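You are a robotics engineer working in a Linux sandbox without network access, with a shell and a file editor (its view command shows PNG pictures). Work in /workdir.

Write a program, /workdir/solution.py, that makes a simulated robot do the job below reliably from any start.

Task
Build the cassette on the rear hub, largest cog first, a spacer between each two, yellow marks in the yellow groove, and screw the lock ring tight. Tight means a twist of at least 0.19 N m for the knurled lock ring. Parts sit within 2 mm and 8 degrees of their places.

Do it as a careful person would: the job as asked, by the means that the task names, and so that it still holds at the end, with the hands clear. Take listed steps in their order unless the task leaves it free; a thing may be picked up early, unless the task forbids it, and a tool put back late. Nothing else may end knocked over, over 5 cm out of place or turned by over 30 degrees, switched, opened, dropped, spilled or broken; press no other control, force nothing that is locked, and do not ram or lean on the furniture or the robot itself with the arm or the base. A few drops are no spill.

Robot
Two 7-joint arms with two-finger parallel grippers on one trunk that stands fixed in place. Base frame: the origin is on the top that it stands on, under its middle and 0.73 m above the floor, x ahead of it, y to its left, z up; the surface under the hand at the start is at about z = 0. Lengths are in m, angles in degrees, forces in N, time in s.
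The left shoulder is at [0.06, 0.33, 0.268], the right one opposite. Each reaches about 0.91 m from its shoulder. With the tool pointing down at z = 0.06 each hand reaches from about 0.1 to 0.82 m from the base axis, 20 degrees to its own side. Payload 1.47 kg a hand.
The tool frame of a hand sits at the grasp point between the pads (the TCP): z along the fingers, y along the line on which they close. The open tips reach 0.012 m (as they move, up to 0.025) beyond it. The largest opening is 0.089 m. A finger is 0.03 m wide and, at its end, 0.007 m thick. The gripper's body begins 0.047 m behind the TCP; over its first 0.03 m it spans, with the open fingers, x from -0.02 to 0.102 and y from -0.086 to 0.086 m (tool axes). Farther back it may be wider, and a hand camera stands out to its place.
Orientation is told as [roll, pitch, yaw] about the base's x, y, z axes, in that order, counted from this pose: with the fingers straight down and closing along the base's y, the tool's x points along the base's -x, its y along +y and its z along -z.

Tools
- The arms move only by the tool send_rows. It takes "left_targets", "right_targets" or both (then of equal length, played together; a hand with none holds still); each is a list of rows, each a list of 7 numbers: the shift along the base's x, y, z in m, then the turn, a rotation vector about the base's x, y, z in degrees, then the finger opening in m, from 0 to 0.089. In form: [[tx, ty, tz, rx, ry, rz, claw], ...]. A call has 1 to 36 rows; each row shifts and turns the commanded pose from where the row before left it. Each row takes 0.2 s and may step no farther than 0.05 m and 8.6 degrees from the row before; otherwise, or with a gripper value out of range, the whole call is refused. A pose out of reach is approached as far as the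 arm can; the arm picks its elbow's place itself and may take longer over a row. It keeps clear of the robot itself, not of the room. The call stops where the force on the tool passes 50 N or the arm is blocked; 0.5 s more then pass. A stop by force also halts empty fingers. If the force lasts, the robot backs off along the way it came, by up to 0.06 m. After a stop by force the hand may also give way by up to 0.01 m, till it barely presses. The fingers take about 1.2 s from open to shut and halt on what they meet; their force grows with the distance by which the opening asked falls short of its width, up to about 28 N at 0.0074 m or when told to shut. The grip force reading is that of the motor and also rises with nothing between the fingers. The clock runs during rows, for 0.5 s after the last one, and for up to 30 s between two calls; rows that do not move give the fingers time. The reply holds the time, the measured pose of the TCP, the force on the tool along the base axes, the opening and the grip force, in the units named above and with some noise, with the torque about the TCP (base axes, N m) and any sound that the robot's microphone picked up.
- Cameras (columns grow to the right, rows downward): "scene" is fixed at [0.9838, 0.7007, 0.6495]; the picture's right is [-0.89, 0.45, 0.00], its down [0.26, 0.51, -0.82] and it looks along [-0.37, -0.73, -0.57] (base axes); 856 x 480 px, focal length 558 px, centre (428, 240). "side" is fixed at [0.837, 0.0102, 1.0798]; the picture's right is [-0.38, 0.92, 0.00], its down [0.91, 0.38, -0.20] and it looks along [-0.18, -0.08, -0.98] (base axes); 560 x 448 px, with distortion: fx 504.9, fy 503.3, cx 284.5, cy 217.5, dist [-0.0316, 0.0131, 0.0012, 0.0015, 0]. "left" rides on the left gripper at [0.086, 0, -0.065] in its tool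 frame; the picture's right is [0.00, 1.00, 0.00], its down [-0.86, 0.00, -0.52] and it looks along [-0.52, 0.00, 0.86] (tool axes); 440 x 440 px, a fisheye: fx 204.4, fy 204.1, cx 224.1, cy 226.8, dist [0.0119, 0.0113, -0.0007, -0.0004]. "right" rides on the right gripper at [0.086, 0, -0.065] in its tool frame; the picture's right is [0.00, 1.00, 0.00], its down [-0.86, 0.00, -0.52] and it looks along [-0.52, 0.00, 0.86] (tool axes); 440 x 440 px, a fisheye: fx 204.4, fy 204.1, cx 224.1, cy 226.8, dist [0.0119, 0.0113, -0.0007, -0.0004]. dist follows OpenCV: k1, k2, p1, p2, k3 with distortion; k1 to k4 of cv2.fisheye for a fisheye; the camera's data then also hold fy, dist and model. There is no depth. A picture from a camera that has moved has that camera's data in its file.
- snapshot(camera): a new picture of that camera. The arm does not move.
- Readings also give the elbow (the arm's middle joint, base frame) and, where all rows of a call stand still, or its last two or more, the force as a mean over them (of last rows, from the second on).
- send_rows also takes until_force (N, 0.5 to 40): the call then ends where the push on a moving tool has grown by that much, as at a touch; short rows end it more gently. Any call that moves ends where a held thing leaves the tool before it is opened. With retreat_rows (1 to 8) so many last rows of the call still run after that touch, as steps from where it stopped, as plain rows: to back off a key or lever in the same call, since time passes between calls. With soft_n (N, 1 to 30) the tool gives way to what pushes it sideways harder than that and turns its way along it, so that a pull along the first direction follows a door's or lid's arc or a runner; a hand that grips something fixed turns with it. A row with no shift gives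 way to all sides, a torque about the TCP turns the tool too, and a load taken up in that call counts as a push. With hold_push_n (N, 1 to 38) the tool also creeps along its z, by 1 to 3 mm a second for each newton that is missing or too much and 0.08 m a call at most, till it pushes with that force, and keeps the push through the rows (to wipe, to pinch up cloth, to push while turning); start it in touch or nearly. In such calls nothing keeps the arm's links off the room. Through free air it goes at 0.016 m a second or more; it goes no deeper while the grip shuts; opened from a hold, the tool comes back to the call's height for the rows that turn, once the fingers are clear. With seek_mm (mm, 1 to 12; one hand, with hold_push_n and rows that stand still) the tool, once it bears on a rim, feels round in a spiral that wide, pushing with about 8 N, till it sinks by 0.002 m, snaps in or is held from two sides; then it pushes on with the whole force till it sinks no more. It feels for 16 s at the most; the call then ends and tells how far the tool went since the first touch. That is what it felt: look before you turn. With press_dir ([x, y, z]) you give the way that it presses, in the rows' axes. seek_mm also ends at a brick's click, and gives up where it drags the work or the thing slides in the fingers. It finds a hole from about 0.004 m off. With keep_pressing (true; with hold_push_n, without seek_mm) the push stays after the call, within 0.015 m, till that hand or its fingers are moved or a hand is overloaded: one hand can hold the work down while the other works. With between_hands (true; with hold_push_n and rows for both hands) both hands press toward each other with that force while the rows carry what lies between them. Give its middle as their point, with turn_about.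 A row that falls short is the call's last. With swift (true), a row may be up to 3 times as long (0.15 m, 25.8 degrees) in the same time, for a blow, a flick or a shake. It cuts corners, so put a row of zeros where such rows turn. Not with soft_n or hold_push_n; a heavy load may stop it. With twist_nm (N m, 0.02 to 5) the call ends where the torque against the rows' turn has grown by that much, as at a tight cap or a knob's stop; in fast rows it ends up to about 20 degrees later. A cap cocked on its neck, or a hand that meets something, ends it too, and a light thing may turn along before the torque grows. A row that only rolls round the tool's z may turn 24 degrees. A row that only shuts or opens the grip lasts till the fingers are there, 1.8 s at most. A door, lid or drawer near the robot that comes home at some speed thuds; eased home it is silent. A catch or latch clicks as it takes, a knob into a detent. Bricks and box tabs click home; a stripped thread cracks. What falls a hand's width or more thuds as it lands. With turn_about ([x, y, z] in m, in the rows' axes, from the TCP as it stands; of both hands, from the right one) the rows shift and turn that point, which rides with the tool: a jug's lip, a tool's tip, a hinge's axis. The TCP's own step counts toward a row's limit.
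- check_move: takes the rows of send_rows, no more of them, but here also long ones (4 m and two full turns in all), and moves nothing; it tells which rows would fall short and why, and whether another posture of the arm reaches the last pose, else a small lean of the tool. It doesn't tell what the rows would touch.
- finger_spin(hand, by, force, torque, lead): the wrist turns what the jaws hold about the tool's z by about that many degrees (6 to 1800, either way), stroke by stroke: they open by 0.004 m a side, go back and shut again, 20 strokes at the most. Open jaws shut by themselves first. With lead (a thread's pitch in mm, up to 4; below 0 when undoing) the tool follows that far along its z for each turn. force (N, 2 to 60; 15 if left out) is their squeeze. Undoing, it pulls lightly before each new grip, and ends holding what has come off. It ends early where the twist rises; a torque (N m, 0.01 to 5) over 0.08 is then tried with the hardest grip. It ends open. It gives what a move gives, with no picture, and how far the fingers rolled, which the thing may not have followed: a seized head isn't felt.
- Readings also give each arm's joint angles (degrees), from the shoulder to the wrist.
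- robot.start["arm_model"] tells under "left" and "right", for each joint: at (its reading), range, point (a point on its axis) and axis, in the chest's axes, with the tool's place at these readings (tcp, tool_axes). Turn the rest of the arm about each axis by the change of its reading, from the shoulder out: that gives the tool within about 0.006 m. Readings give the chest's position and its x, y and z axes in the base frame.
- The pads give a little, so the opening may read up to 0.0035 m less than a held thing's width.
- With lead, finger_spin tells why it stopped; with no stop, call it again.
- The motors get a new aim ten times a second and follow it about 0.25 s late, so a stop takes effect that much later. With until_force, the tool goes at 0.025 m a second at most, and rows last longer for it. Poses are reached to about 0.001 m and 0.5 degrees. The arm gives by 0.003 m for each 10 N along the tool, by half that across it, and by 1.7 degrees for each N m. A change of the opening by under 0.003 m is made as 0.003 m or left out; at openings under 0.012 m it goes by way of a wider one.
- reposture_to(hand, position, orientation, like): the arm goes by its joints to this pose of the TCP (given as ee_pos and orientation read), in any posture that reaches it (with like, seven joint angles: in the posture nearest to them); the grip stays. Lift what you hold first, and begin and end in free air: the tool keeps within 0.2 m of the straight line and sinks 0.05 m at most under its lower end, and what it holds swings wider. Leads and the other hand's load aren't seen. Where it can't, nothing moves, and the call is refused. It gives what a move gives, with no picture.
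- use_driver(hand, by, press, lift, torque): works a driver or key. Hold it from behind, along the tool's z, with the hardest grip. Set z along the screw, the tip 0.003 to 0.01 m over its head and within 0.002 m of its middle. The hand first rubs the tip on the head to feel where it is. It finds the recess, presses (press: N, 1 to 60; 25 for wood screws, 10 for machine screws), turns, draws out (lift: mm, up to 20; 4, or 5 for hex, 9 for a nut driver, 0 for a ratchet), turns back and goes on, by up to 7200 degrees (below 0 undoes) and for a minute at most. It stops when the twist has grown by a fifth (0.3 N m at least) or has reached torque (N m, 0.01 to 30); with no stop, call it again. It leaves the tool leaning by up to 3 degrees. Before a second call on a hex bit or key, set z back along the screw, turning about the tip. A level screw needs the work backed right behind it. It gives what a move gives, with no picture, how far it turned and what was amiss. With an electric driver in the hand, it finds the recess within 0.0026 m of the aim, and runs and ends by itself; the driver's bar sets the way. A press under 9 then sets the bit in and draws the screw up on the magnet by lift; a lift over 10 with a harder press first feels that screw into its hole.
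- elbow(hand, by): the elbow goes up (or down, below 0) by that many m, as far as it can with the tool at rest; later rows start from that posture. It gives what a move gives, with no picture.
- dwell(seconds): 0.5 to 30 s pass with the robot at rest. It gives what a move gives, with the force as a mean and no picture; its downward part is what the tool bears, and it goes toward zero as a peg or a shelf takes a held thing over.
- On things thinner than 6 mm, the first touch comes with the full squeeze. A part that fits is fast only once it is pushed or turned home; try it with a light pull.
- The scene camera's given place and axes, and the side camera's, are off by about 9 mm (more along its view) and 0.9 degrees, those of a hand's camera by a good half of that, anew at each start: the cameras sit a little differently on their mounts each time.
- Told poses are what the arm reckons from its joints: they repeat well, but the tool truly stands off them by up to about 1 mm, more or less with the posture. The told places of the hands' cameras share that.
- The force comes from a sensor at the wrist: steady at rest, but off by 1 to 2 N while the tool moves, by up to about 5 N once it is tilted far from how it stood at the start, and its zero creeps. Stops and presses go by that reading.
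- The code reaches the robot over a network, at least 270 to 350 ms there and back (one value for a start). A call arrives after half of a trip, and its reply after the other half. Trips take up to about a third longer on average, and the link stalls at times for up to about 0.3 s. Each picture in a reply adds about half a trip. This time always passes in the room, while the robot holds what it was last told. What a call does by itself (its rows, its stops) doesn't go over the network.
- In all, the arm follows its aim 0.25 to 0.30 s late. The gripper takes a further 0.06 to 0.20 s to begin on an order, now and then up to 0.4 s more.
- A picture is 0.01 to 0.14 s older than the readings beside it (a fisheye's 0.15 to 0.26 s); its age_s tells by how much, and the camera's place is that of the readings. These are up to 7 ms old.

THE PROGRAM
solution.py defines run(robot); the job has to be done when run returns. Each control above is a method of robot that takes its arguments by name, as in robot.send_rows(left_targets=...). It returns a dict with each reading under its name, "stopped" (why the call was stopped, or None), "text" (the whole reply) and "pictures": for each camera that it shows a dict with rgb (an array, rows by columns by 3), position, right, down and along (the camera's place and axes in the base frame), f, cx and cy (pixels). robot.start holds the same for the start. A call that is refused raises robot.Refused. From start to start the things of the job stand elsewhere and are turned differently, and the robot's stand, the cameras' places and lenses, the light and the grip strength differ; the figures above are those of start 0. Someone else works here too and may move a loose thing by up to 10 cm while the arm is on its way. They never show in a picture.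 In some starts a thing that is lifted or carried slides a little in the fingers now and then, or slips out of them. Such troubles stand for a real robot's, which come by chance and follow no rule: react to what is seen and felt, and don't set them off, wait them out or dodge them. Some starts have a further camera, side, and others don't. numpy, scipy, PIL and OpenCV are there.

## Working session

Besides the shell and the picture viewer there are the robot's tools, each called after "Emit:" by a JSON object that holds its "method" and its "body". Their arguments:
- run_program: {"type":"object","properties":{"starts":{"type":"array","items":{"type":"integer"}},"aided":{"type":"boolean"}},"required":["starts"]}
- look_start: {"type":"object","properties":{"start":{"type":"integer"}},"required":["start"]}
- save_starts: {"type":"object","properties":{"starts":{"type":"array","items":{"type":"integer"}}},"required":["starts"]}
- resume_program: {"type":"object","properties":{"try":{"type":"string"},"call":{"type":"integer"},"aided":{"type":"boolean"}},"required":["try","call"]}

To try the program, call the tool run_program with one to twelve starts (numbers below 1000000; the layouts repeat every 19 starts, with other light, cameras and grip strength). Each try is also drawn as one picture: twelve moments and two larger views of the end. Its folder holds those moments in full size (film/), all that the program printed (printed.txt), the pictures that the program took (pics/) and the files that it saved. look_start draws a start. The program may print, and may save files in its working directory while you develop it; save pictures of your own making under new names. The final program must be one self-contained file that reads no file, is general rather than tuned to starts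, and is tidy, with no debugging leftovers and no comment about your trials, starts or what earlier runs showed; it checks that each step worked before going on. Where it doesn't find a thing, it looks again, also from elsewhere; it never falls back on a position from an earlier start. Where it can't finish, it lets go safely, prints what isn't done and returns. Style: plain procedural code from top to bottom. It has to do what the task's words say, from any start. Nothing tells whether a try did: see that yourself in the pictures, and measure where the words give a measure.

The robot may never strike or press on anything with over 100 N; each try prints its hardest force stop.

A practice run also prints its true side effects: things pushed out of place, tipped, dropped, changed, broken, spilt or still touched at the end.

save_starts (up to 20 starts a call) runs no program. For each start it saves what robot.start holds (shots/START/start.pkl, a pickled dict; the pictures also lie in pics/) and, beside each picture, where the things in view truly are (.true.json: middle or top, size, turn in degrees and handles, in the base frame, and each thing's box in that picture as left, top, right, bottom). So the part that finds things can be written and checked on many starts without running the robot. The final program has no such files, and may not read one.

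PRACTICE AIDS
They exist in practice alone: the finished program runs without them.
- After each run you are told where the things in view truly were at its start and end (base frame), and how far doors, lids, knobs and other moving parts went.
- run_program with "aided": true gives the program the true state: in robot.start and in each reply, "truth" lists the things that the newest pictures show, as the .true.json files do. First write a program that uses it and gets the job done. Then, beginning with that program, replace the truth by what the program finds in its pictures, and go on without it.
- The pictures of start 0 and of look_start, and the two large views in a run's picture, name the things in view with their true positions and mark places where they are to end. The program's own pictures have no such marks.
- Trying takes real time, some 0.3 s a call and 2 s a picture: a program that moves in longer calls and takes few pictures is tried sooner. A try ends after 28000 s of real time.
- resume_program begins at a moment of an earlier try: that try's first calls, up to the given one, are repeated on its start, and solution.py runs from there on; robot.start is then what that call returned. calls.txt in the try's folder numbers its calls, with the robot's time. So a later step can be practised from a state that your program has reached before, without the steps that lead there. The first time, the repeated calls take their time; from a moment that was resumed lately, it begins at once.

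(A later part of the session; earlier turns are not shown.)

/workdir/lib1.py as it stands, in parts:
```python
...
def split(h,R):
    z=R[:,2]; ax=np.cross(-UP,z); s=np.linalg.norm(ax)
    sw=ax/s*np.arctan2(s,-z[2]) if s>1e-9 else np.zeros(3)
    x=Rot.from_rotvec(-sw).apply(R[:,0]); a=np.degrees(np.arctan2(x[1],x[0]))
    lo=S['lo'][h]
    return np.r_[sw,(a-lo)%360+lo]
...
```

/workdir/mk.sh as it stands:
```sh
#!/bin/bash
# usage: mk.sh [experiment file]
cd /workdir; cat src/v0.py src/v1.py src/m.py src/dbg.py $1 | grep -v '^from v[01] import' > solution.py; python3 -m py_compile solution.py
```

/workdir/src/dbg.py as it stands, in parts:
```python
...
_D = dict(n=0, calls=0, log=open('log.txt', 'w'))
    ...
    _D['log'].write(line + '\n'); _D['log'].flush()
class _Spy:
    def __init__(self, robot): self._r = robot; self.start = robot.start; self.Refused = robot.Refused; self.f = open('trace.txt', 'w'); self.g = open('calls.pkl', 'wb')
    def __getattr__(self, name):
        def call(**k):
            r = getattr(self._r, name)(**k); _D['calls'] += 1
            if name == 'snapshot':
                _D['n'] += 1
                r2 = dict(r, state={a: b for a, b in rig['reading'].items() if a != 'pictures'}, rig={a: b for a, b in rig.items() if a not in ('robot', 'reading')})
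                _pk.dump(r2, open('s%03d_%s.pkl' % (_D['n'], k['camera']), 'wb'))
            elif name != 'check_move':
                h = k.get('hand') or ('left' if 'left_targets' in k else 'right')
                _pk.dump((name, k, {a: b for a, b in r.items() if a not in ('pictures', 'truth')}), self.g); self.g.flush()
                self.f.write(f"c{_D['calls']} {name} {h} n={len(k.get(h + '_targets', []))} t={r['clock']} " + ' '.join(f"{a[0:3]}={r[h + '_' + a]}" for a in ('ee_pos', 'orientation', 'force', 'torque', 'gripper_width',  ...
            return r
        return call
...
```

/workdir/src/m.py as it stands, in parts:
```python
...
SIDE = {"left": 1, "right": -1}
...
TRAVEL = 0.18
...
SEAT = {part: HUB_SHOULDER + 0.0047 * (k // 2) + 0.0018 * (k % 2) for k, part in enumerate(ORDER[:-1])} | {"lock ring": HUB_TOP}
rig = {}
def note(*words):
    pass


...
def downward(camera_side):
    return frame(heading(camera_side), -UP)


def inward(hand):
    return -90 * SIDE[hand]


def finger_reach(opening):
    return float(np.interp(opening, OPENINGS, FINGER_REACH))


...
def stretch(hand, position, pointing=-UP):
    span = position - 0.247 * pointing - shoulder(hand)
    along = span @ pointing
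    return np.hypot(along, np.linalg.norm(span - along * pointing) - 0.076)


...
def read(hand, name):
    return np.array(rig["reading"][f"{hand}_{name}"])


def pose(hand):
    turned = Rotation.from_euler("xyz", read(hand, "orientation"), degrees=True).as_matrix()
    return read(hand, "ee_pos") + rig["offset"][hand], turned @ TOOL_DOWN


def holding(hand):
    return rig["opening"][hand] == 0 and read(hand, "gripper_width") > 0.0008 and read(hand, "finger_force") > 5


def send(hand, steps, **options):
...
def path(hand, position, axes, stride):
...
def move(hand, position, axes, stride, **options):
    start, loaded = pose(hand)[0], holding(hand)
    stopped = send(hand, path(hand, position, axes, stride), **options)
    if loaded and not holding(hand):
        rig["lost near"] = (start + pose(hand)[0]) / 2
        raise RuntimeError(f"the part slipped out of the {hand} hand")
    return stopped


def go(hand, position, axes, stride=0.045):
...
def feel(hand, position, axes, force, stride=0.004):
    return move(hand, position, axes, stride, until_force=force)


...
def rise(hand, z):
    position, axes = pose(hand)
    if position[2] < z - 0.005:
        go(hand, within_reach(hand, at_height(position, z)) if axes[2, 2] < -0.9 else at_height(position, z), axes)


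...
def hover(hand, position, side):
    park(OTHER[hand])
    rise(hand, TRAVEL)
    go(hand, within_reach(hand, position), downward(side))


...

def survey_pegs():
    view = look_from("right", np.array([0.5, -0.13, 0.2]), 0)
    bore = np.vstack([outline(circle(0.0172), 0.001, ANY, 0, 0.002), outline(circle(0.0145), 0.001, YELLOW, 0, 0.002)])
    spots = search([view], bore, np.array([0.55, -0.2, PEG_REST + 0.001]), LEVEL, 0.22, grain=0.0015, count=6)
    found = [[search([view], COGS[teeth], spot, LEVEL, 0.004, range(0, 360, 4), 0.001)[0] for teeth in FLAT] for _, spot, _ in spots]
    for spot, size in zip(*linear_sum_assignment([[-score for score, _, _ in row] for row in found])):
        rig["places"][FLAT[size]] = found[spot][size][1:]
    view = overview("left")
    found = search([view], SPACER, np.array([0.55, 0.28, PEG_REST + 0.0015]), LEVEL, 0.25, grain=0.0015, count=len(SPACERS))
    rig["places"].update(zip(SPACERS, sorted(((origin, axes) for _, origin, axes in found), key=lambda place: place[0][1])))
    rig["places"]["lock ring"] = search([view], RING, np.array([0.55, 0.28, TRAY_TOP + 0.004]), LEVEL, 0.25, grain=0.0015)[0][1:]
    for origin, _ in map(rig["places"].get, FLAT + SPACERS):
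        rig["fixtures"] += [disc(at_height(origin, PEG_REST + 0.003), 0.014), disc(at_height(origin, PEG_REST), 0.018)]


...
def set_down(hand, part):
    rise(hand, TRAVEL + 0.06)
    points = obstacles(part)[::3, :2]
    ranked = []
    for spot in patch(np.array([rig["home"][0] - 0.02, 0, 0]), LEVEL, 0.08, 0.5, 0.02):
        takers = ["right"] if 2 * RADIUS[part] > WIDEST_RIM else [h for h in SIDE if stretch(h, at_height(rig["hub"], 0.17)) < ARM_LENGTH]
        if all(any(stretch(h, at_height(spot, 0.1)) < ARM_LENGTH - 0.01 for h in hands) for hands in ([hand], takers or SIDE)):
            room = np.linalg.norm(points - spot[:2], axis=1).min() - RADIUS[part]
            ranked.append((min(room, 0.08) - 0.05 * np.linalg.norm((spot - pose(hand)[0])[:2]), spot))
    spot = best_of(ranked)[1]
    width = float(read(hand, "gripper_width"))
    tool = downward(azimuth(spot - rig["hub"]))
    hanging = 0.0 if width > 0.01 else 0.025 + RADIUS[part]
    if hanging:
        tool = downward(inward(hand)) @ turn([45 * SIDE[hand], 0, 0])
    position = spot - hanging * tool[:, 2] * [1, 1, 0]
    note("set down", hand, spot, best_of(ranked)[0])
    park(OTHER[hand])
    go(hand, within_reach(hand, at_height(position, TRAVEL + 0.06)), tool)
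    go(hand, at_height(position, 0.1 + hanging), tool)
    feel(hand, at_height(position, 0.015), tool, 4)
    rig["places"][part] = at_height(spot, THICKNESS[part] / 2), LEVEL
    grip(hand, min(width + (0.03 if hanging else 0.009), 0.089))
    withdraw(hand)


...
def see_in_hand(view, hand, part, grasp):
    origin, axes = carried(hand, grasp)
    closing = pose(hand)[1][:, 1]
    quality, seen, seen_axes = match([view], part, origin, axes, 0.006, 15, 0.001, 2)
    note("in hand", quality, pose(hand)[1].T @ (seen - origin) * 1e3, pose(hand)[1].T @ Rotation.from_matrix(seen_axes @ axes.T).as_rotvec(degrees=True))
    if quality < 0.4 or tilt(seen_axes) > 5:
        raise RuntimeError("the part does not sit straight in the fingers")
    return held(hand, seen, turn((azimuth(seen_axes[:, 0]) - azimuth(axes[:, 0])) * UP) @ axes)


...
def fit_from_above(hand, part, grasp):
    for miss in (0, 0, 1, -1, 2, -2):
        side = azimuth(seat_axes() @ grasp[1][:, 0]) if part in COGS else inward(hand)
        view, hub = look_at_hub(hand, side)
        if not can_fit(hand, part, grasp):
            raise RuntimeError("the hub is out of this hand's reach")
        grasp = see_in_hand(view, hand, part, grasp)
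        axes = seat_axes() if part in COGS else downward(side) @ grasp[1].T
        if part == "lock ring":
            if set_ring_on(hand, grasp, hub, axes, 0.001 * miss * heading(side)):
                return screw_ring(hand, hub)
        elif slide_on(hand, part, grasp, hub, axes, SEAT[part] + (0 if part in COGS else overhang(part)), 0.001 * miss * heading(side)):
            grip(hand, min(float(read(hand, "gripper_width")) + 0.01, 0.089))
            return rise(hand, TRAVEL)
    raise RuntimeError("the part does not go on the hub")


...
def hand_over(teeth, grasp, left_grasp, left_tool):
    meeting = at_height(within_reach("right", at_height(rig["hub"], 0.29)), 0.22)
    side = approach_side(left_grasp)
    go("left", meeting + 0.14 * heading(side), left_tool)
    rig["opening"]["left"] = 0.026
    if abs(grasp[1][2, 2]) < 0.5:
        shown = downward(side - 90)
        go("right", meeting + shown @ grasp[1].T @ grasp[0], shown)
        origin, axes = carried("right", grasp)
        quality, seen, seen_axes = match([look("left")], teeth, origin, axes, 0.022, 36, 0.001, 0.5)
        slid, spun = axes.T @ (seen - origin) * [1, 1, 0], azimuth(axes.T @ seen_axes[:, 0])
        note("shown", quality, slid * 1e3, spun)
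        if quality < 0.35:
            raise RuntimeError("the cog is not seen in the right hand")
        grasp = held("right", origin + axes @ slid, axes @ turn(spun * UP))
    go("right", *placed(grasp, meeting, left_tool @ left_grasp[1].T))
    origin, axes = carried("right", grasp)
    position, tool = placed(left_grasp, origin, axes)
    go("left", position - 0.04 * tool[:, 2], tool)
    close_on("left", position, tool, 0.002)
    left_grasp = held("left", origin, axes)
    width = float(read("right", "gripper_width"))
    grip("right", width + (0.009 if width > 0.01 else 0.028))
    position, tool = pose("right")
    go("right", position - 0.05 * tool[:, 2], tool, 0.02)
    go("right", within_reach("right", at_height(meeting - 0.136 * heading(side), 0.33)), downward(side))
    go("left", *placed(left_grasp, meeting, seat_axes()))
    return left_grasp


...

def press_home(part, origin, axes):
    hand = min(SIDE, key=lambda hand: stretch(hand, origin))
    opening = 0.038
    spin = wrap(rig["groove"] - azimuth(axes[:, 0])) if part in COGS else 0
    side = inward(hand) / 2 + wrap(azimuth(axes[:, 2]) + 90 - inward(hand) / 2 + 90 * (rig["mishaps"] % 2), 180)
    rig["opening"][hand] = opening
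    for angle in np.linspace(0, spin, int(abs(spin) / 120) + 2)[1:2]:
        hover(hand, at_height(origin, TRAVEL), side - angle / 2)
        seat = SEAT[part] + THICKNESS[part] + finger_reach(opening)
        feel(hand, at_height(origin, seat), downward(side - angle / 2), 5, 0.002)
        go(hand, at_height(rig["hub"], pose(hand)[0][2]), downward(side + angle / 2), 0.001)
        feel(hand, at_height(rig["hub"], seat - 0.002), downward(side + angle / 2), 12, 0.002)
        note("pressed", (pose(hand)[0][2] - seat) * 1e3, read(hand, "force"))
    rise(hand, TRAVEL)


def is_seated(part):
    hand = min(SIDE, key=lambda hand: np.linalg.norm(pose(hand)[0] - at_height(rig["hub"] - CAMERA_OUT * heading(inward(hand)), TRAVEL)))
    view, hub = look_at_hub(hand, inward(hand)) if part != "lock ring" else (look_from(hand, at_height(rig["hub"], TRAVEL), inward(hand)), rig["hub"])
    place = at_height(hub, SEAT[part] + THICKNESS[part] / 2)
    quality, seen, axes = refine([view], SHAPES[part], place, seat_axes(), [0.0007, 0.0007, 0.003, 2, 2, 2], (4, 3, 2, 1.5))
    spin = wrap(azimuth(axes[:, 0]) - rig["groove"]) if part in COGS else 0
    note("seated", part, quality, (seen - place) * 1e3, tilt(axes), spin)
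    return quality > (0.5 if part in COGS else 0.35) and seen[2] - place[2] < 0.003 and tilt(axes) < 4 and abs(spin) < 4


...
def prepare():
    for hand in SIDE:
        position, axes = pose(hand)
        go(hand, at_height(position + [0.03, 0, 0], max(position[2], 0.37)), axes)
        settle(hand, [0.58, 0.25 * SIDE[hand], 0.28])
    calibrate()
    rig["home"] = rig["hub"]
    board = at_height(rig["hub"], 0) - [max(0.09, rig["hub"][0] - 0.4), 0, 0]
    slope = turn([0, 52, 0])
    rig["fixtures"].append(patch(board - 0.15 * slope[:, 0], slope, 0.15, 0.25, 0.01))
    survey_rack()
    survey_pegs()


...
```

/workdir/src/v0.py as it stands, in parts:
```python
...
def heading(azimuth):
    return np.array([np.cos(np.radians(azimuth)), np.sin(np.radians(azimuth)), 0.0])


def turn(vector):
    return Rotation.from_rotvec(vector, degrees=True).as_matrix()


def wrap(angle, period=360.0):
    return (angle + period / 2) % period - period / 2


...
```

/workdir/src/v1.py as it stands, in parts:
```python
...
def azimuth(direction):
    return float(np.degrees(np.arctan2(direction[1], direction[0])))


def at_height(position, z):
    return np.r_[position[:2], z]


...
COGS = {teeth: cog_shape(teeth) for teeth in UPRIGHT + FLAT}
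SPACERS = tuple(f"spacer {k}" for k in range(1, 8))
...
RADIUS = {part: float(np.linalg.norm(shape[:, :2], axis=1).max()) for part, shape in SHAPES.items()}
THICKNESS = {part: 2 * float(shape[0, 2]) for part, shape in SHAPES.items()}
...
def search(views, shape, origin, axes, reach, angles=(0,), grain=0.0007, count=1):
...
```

```bash
cd /workdir && python3 - <<'E'
s=open('src/m.py').read()
def rep(a,b):
    global s
    assert s.count(a)==1,(s.count(a),a); s=s.replace(a,b)
rep('''    start, loaded = pose(hand)[0], holding(hand)
    stopped = send(hand, path(hand, position, axes, stride), **options)
    if loaded and not holding(hand):
        rig["lost near"] = (start + pose(hand)[0]) / 2
        raise RuntimeError(f"the part slipped out of the {hand} hand")
    return stopped
''','''    start = pose(hand)[0]
    stopped = send(hand, path(hand, position, axes, stride), **options)
    slipping = "left the tool" in (stopped or "")
    if rig["opening"][hand] == 0 and (slipping or not holding(hand)):
        note("SLIP?", stopped, read(hand, "gripper_width"), read(hand, "finger_force"), pose(hand)[0])
        send(hand, [np.zeros(6)] * 4)
        if not holding(hand):
            rig["lost near"] = (start + pose(hand)[0]) / 2
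            raise RuntimeError(f"the part slipped out of the {hand} hand")
    return None if slipping else stopped
''')
rep('''    go("left", meeting + 0.14 * heading(side), left_tool)
    rig["opening"]["left"] = 0.026
''','''    rig["opening"]["left"] = 0.026
    go("left", meeting + 0.14 * heading(side), left_tool)
''')
rep('''    closing = pose(hand)[1][:, 1]
''','')
a=s.index('def press_home'); b=s.index('def is_seated')
s=s[:a]+'''def press_home(part, origin, axes):
    hand = min(SIDE, key=lambda hand: stretch(hand, origin))
    opening, start, spin = (0.046, origin, wrap(rig["groove"] - azimuth(axes[:, 0]))) if part in COGS else (0.038, rig["hub"], 0)
    spin = np.clip(spin, -120, 120)
    side = inward(hand) / 2 + wrap(azimuth(axes[:, 2]) + 90 * rig["mishaps"] - inward(hand) / 2, 180)
    seated = SEAT[part] + THICKNESS[part] + finger_reach(opening)
    rig["opening"][hand] = opening
    hover(hand, at_height(start, TRAVEL), side - spin / 2)
    feel(hand, at_height(start, seated), downward(side - spin / 2), 5, 0.002)
    go(hand, at_height(rig["hub"], pose(hand)[0][2]), downward(side + spin / 2), 0.001)
    feel(hand, at_height(rig["hub"], seated - 0.002), downward(side + spin / 2), 12, 0.002)
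    note("pressed", (pose(hand)[0][2] - seated) * 1e3, read(hand, "force"))
    rise(hand, TRAVEL)


'''+s[b:]
rep('''    return quality > (0.5 if part in COGS else 0.35) and seen''','''    if part == "lock ring":
        return rig["tight"]
    return quality > (0.5 if part in COGS else 0.35) and seen''')
rep('''    hanging = 0.0 if width > 0.01 else 0.025 + RADIUS[part]
    if hanging:
        tool = downward(inward(hand)) @ turn([45 * SIDE[hand], 0, 0])
    position = spot - hanging * tool[:, 2] * [1, 1, 0]
''','''    hanging = width < 0.01
    if hanging:
        tool = downward(inward(hand)) @ turn([45 * SIDE[hand], 0, 0])
    position = spot - [0.025 * hanging, 0, 0]
''')
rep("at_height(position, 0.1 + hanging)","at_height(position, 0.14 if hanging else 0.08)")
rep('np.array([rig["home"][0] - 0.02, 0, 0])','np.array([rig["middle"] - 0.04, 0, 0])')
rep('''    rig["home"] = rig["hub"]
''','')
rep('''    survey_pegs()


def run''','''    survey_pegs()
    rig["middle"] = np.mean([rig["places"][part][0][0] for part in SPACERS])


def run''')
open('src/m.py','w').write(s)
s=open('src/dbg.py').read()
rep("if a not in ('robot', 'reading')})\n","if a not in ('robot', 'reading', 'fixtures')})\n")
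rep('''            r = getattr(self._r, name)(**k); _D['calls'] += 1
''','''            if name == 'send_rows': _inject(k)
            r = getattr(self._r, name)(**k); _D['calls'] += 1
''')
rep("class _Spy:",'''import random as _rd
DROPS = 0.0
def _inject(k):
    h = 'left' if 'left_targets' in k else 'right'; rows = k[h + '_targets']; key = 'fuse' + h
    if not DROPS: return
    rnd = _D.setdefault('rnd', _rd.Random(int(_tm.time() * 1000)))
    if not holding(h): _D.pop(key, None); return
    if key not in _D: _D[key] = 1 + int(rnd.expovariate(1 / 14)) if rnd.random() < DROPS else 10 ** 9
    if not np.any(np.array(rows)[:, :6]): return
    if _D[key] >= len(rows): _D[key] -= len(rows); return
    n = _D[key]; _D[key] = 10 ** 9
    while len(rows) < min(n + 6, 36): rows.append([0.0] * 7)
    for row in rows[n:n + 3]: row[6] = min(float(read(h, 'gripper_width')) + 0.008, 0.089)
    note('INJECT', h, n, len(rows))
class _Spy:''')
open('src/dbg.py','w').write(s)
E
./mk.sh; cat > lg.py <<'E'
# lg.py RUN : compact summary of each start's log
import sys,glob,re
for d in sorted(glob.glob(f'runs/{sys.argv[1]}_*'),key=lambda d:int(d.split('start')[1])):
    L=open(d+'/log.txt').read().split('\n'); seated=[l for l in L if ' seated ' in l]
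    print('==',d[5:],L[-2][:60],'| last:',seated[-1].split('] ',1)[1][:50] if seated else '', '|',open(d+'/printed.txt').read().strip()[:150])
    for l in L:
        if re.search(sys.argv[2] if len(sys.argv)>2 else 'MISHAP|SLIP|INJECT|Error|set down',l): print('  ',l[:170])
E
```

```text
(no output)
```

Emit:
{"method": "run_program", "body": {"starts": [20,21,26,29], "aided": true}}

```text
start 20: the program ran to its end; ended at 1489 s after 653 calls; force stops 0; side effects: none; picture: runs/018_start20/film.png
truly, at the start (base frame, m): rear hub middle [0.583, 0.136, 0.068], turned 84.0 degrees; twenty eight tooth cog middle [0.472, -0.218, 0.067], turned -74.0 degrees; twenty four tooth cog middle [0.522, -0.204, 0.059], turned -74.0 degrees; twenty one tooth cog middle [0.672, -0.161, 0.053], turned -74.0 degrees; eighteen tooth cog middle [0.572, -0.189, 0.047], turned -74.0 degrees; sixteen tooth cog middle [0.622, -0.175, 0.043], turned -74.0 degrees; fourteen tooth cog middle [0.448, -0.09, 0.022], turned 141.0 degrees; thirteen tooth cog middle [0.624, -0.039, 0.022], turned 56.0 degrees; twelve tooth cog middle [0.536, -0.065, 0.022], turned 176.0 degrees; cassette spacer middle [0.668, 0.283, 0.023], turned 86.0 degrees; cassette spacer middle [0.674, 0.363, 0.023], turned 86.0 degrees; cassette spacer middle [0.68, 0.443, 0.023], turned 86.0 degrees; cassette spacer middle [0.589, 0.289, 0.023], turned 86.0 degrees; cassette spacer middle [0.594, 0.369, 0.023], turned 86.0 degrees; cassette spacer middle [0.6, 0.448, 0.023], turned 86.0 degrees; cassette spacer middle [0.509, 0.294, 0.023], turned 86.0 degrees
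truly, at the end (base frame, m): rear hub middle [0.583, 0.136, 0.068], turned 84.0 degrees; twenty eight tooth cog middle [0.583, 0.136, 0.093], turned 84.0 degrees; twenty four tooth cog middle [0.582, 0.136, 0.098], turned 85.0 degrees; twenty one tooth cog middle [0.582, 0.136, 0.103], turned 84.0 degrees; eighteen tooth cog middle [0.583, 0.136, 0.107], turned 83.0 degrees; sixteen tooth cog middle [0.583, 0.136, 0.112], turned 84.0 degrees; fourteen tooth cog middle [0.493, 0.061, 0.001], turned -89.0 degrees; thirteen tooth cog middle [0.628, -0.046, 0.022], turned 56.0 degrees; twelve tooth cog middle [0.539, -0.071, 0.022], turned 176.0 degrees; cassette spacer middle [0.583, 0.136, 0.095], turned 10.0 degrees; cassette spacer middle [0.582, 0.136, 0.109], turned 7.0 degrees; cassette spacer middle [0.68, 0.443, 0.023], turned 86.0 degrees; cassette spacer middle [0.583, 0.136, 0.1], turned -5.0 degrees; cassette spacer middle [0.582, 0.136, 0.114], turned 88.0 degrees; cassette spacer middle [0.6, 0.448, 0.023], turned 86.0 degrees; cassette spacer middle [0.582, 0.136, 0.105], turned -4.0 degrees
Stopped at 14: it would not go into its place. Not fitted: [14, 'spacer 6', 13, 'spacer 7', 12, 'lock ring']

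start 21: the program ran to its end; ended at 1075 s after 506 calls; force stops 0; side effects: none; picture: runs/018_start21/film.png
truly, at the start (base frame, m): rear hub middle [0.573, -0.041, 0.068], turned 93.0 degrees; twenty eight tooth cog middle [0.473, -0.31, 0.067], turned -91.0 degrees; twenty four tooth cog middle [0.525, -0.311, 0.059], turned -91.0 degrees; twenty one tooth cog middle [0.681, -0.314, 0.053], turned -91.0 degrees; eighteen tooth cog middle [0.577, -0.312, 0.047], turned -91.0 degrees; sixteen tooth cog middle [0.629, -0.313, 0.043], turned -91.0 degrees; fourteen tooth cog middle [0.487, -0.18, 0.022], turned 124.0 degrees; thirteen tooth cog middle [0.671, -0.184, 0.022], turned 39.0 degrees; twelve tooth cog middle [0.579, -0.182, 0.022], turned 159.0 degrees; cassette spacer middle [0.643, 0.126, 0.023], turned 84.0 degrees; cassette spacer middle [0.651, 0.206, 0.023], turned 84.0 degrees; cassette spacer middle [0.659, 0.285, 0.023], turned 84.0 degrees; cassette spacer middle [0.564, 0.134, 0.023], turned 84.0 degrees; cassette spacer middle [0.572, 0.214, 0.023], turned 84.0 degrees; cassette spacer middle [0.58, 0.293, 0.023], turned 84.0 degrees; cassette spacer middle [0.484, 0.142, 0.023], turned 84.0 degrees
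truly, at the end (base frame, m): rear hub middle [0.573, -0.041, 0.068], turned 93.0 degrees; twenty eight tooth cog middle [0.573, -0.041, 0.093], turned 93.0 degrees; twenty four tooth cog middle [0.573, -0.041, 0.098], turned 94.0 degrees; twenty one tooth cog middle [0.573, -0.041, 0.103], turned 92.0 degrees; eighteen tooth cog middle [0.573, -0.041, 0.107], turned 94.0 degrees; sixteen tooth cog middle [0.573, -0.041, 0.112], turned 92.0 degrees; fourteen tooth cog middle [0.573, -0.041, 0.116], turned 93.0 degrees; thirteen tooth cog middle [0.573, -0.041, 0.121], turned 93.0 degrees; twelve tooth cog middle [0.572, -0.041, 0.126], turned 92.0 degrees; cassette spacer middle [0.573, -0.041, 0.095], turned 84.0 degrees; cassette spacer middle [0.573, -0.041, 0.109], turned 85.0 degrees; cassette spacer middle [0.573, -0.041, 0.119], turned 4.0 degrees; cassette spacer middle [0.573, -0.041, 0.1], turned 70.0 degrees; cassette spacer middle [0.573, -0.041, 0.114], turned 85.0 degrees; cassette spacer middle [0.573, -0.041, 0.124], turned 73.0 degrees; cassette spacer middle [0.573, -0.041, 0.105], turned 83.0 degrees

start 26: the program ran to its end; ended at 1206 s after 531 calls; force stops 0; side effects: none; picture: runs/018_start26/film.png
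truly, at the start (base frame, m): rear hub middle [0.424, -0.016, 0.068], turned 82.0 degrees; twenty eight tooth cog middle [0.385, -0.3, 0.067], turned -93.0 degrees; twenty four tooth cog middle [0.436, -0.303, 0.059], turned -93.0 degrees; twenty one tooth cog middle [0.592, -0.311, 0.053], turned -93.0 degrees; eighteen tooth cog middle [0.488, -0.305, 0.047], turned -93.0 degrees; sixteen tooth cog middle [0.54, -0.308, 0.043], turned -93.0 degrees; fourteen tooth cog middle [0.403, -0.171, 0.022], turned 122.0 degrees; thirteen tooth cog middle [0.587, -0.18, 0.022], turned 37.0 degrees; twelve tooth cog middle [0.495, -0.176, 0.022], turned 157.0 degrees; cassette spacer middle [0.551, 0.122, 0.023], turned 87.0 degrees; cassette spacer middle [0.556, 0.202, 0.023], turned 87.0 degrees; cassette spacer middle [0.561, 0.282, 0.023], turned 87.0 degrees; cassette spacer middle [0.472, 0.127, 0.023], turned 87.0 degrees; cassette spacer middle [0.476, 0.207, 0.023], turned 87.0 degrees; cassette spacer middle [0.481, 0.287, 0.023], turned 87.0 degrees; cassette spacer middle [0.392, 0.132, 0.023], turned 87.0 degrees
truly, at the end (base frame, m): rear hub middle [0.424, -0.016, 0.068], turned 82.0 degrees; twenty eight tooth cog middle [0.424, -0.015, 0.093], turned 82.0 degrees; twenty four tooth cog middle [0.424, -0.016, 0.098], turned 83.0 degrees; twenty one tooth cog middle [0.424, -0.016, 0.103], turned 83.0 degrees; eighteen tooth cog middle [0.424, -0.016, 0.107], turned 81.0 degrees; sixteen tooth cog middle [0.424, -0.016, 0.112], turned 82.0 degrees; fourteen tooth cog middle [0.424, -0.015, 0.116], turned 83.0 degrees; thirteen tooth cog middle [0.424, -0.015, 0.121], turned 83.0 degrees; twelve tooth cog middle [0.424, -0.015, 0.126], turned 82.0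 degrees; cassette spacer middle [0.424, -0.016, 0.095], turned 89.0 degrees; cassette spacer middle [0.424, -0.016, 0.109], turned 87.0 degrees; cassette spacer middle [0.424, -0.015, 0.119], turned -5.0 degrees; cassette spacer middle [0.424, -0.016, 0.1], turned 88.0 degrees; cassette spacer middle [0.425, -0.015, 0.114], turned 88.0 degrees; cassette spacer middle [0.424, -0.016, 0.124], turned -5.0 degrees; cassette spacer middle [0.424, -0.016, 0.105], turned -4.0 degrees

start 29: the program ran to its end; ended at 663 s after 241 calls; force stops 0; side effects: none; picture: runs/018_start29/film.png
truly, at the start (base frame, m): rear hub middle [0.549, 0.095, 0.068], turned -86.0 degrees; twenty eight tooth cog middle [0.497, -0.209, 0.067], turned -90.0 degrees; twenty four tooth cog middle [0.549, -0.209, 0.059], turned -90.0 degrees; twenty one tooth cog middle [0.705, -0.21, 0.053], turned -90.0 degrees; eighteen tooth cog middle [0.601, -0.209, 0.047], turned -90.0 degrees; sixteen tooth cog middle [0.653, -0.21, 0.043], turned -90.0 degrees; fourteen tooth cog middle [0.51, -0.079, 0.022], turned 125.0 degrees; thirteen tooth cog middle [0.694, -0.08, 0.022], turned 40.0 degrees; twelve tooth cog middle [0.602, -0.079, 0.022], turned 160.0 degrees; cassette spacer middle [0.685, 0.256, 0.023], turned 96.0 degrees; cassette spacer middle [0.677, 0.335, 0.023], turned 96.0 degrees; cassette spacer middle [0.669, 0.415, 0.023], turned 96.0 degrees; cassette spacer middle [0.605, 0.248, 0.023], turned 96.0 degrees; cassette spacer middle [0.597, 0.328, 0.023], turned 96.0 degrees; cassette spacer middle [0.59, 0.407, 0.023], turned 96.0 degrees; cassette spacer middle [0.525, 0.24, 0.023], turned 96.0 degrees
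truly, at the end (base frame, m): rear hub middle [0.549, 0.095, 0.068], turned -86.0 degrees; twenty eight tooth cog middle [0.549, 0.095, 0.093], turned -87.0 degrees; twenty four tooth cog middle [0.549, -0.209, 0.06], turned -90.0 degrees; twenty one tooth cog middle [0.705, -0.21, 0.053], turned -90.0 degrees; eighteen tooth cog middle [0.601, -0.209, 0.047], turned -90.0 degrees; sixteen tooth cog middle [0.653, -0.21, 0.043], turned -90.0 degrees; fourteen tooth cog middle [0.51, -0.079, 0.022], turned 125.0 degrees; thirteen tooth cog middle [0.694, -0.08, 0.022], turned 40.0 degrees; twelve tooth cog middle [0.602, -0.079, 0.022], turned 160.0 degrees; cassette spacer middle [0.685, 0.256, 0.023], turned 96.0 degrees; cassette spacer middle [0.677, 0.335, 0.023], turned 96.0 degrees; cassette spacer middle [0.669, 0.415, 0.023], turned 96.0 degrees; cassette spacer middle [0.605, 0.248, 0.023], turned 96.0 degrees; cassette spacer middle [0.597, 0.328, 0.023], turned 96.0 degrees; cassette spacer middle [0.59, 0.407, 0.023], turned 96.0 degrees; cassette spacer middle [0.549, 0.095, 0.095], turned -74.0 degrees
Stopped at spacer 1: it is nowhere to be seen. Not fitted: ['spacer 1', 24, 'spacer 2', 21, 'spacer 3', 18, 'spacer 4', 16, 'spacer 5', 14, 'spacer 6', 13, 'spacer 7', 12, 'lock ring']
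```

```bash
cd /workdir; cat mk.sh; wc -l src/*.py; cat lg.py; python3 lg.py 018 | head -150
```

```text
#!/bin/bash
# usage: mk.sh [experiment file]
cd /workdir; cat src/v0.py src/v1.py src/m.py src/dbg.py $1 | grep -v '^from v[01] import' > solution.py; python3 -m py_compile solution.py
   49 src/dbg.py
  741 src/m.py
  136 src/v0.py
  184 src/v1.py
 1110 total
# lg.py RUN : compact summary of each start's log
import sys,glob,re
for d in sorted(glob.glob(f'runs/{sys.argv[1]}_*'),key=lambda d:int(d.split('start')[1])):
    L=open(d+'/log.txt').read().split('\n'); seated=[l for l in L if ' seated ' in l]
    print('==',d[5:],L[-2][:60],'| last:',seated[-1].split('] ',1)[1][:50] if seated else '', '|',open(d+'/printed.txt').read().strip()[:150])
    for l in L:
        if re.search(sys.argv[2] if len(sys.argv)>2 else 'MISHAP|SLIP|INJECT|Error|set down',l): print('  ',l[:170])
== 018_start20 [1488s c653 p123] real 1638.20 | last: seated 14 0.429 [-0.13 -0.15  7.5 ] 0.319 1.61 | Stopped at 14: it would not go into its place. Not fitted: [14, 'spacer 6', 13, 'spacer 7', 12, 'lock ring']
   [238s c123 p29] MISHAP spacer 1 it is not in its place yet
   [543s c269 p53] SLIP? stopped in row 7 (right hand): the held thing left the tool; the commanded pose is now the measured one 0.0 21.9 [ 0.56 -0.17  0.12]
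   [544s c270 p53] MISHAP 18 the part slipped out of the right hand
   [856s c416 p77] MISHAP 14 the fingers did not get the part
   [920s c439 p82] MISHAP 14 the part does not sit straight in the fingers
   [922s c440 p82] set down left [0.49 0.01 0.  ] 0.0201
   [978s c465 p87] MISHAP 14 the part does not sit straight in the fingers
   [980s c466 p87] set down left [0.49 0.01 0.  ] 0.0157
   [1040s c488 p91] MISHAP 14 the fingers did not get the part
   [1102s c509 p95] MISHAP 14 the fingers did not get the part
   [1154s c529 p99] MISHAP 14 the fingers did not get the part
   [1203s c549 p103] MISHAP 14 the fingers did not get the part
   [1257s c567 p107] MISHAP 14 the fingers met something beside the part
   [1313s c588 p111] MISHAP 14 the fingers did not get the part
   [1365s c608 p115] MISHAP 14 the fingers did not get the part
   [1416s c628 p119] MISHAP 14 the fingers did not get the part
   [1478s c649 p123] MISHAP 14 the fingers did not get the part
== 018_start21 [1075s c506 p98] real 1828.60 | last: seated lock ring 0.896 [0.07 0.01 1.32] 0.178 0 | 
== 018_start26 [1206s c531 p105] real 1905.71 | last: seated lock ring 0.944 [-0.35 -0.36  1.55] 0.688 0 | 
   [1004s c482 p95] MISHAP lock ring the part is no longer there
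   [1046s c498 p99] MISHAP lock ring the fingers met something beside the part
== 018_start29 [662s c241 p83] real 867.21 | last: seated spacer 1 0.296 [ 0.45 -0.45  2.79] 0.235 0 | Stopped at spacer 1: it is nowhere to be seen. Not fitted: ['spacer 1', 24, 'spacer 2', 21, 'spacer 3', 18, 'spacer 4', 16, 'spacer 5', 14, 'spacer 6'
   [207s c102 p26] MISHAP spacer 1 it is not in its place yet
```

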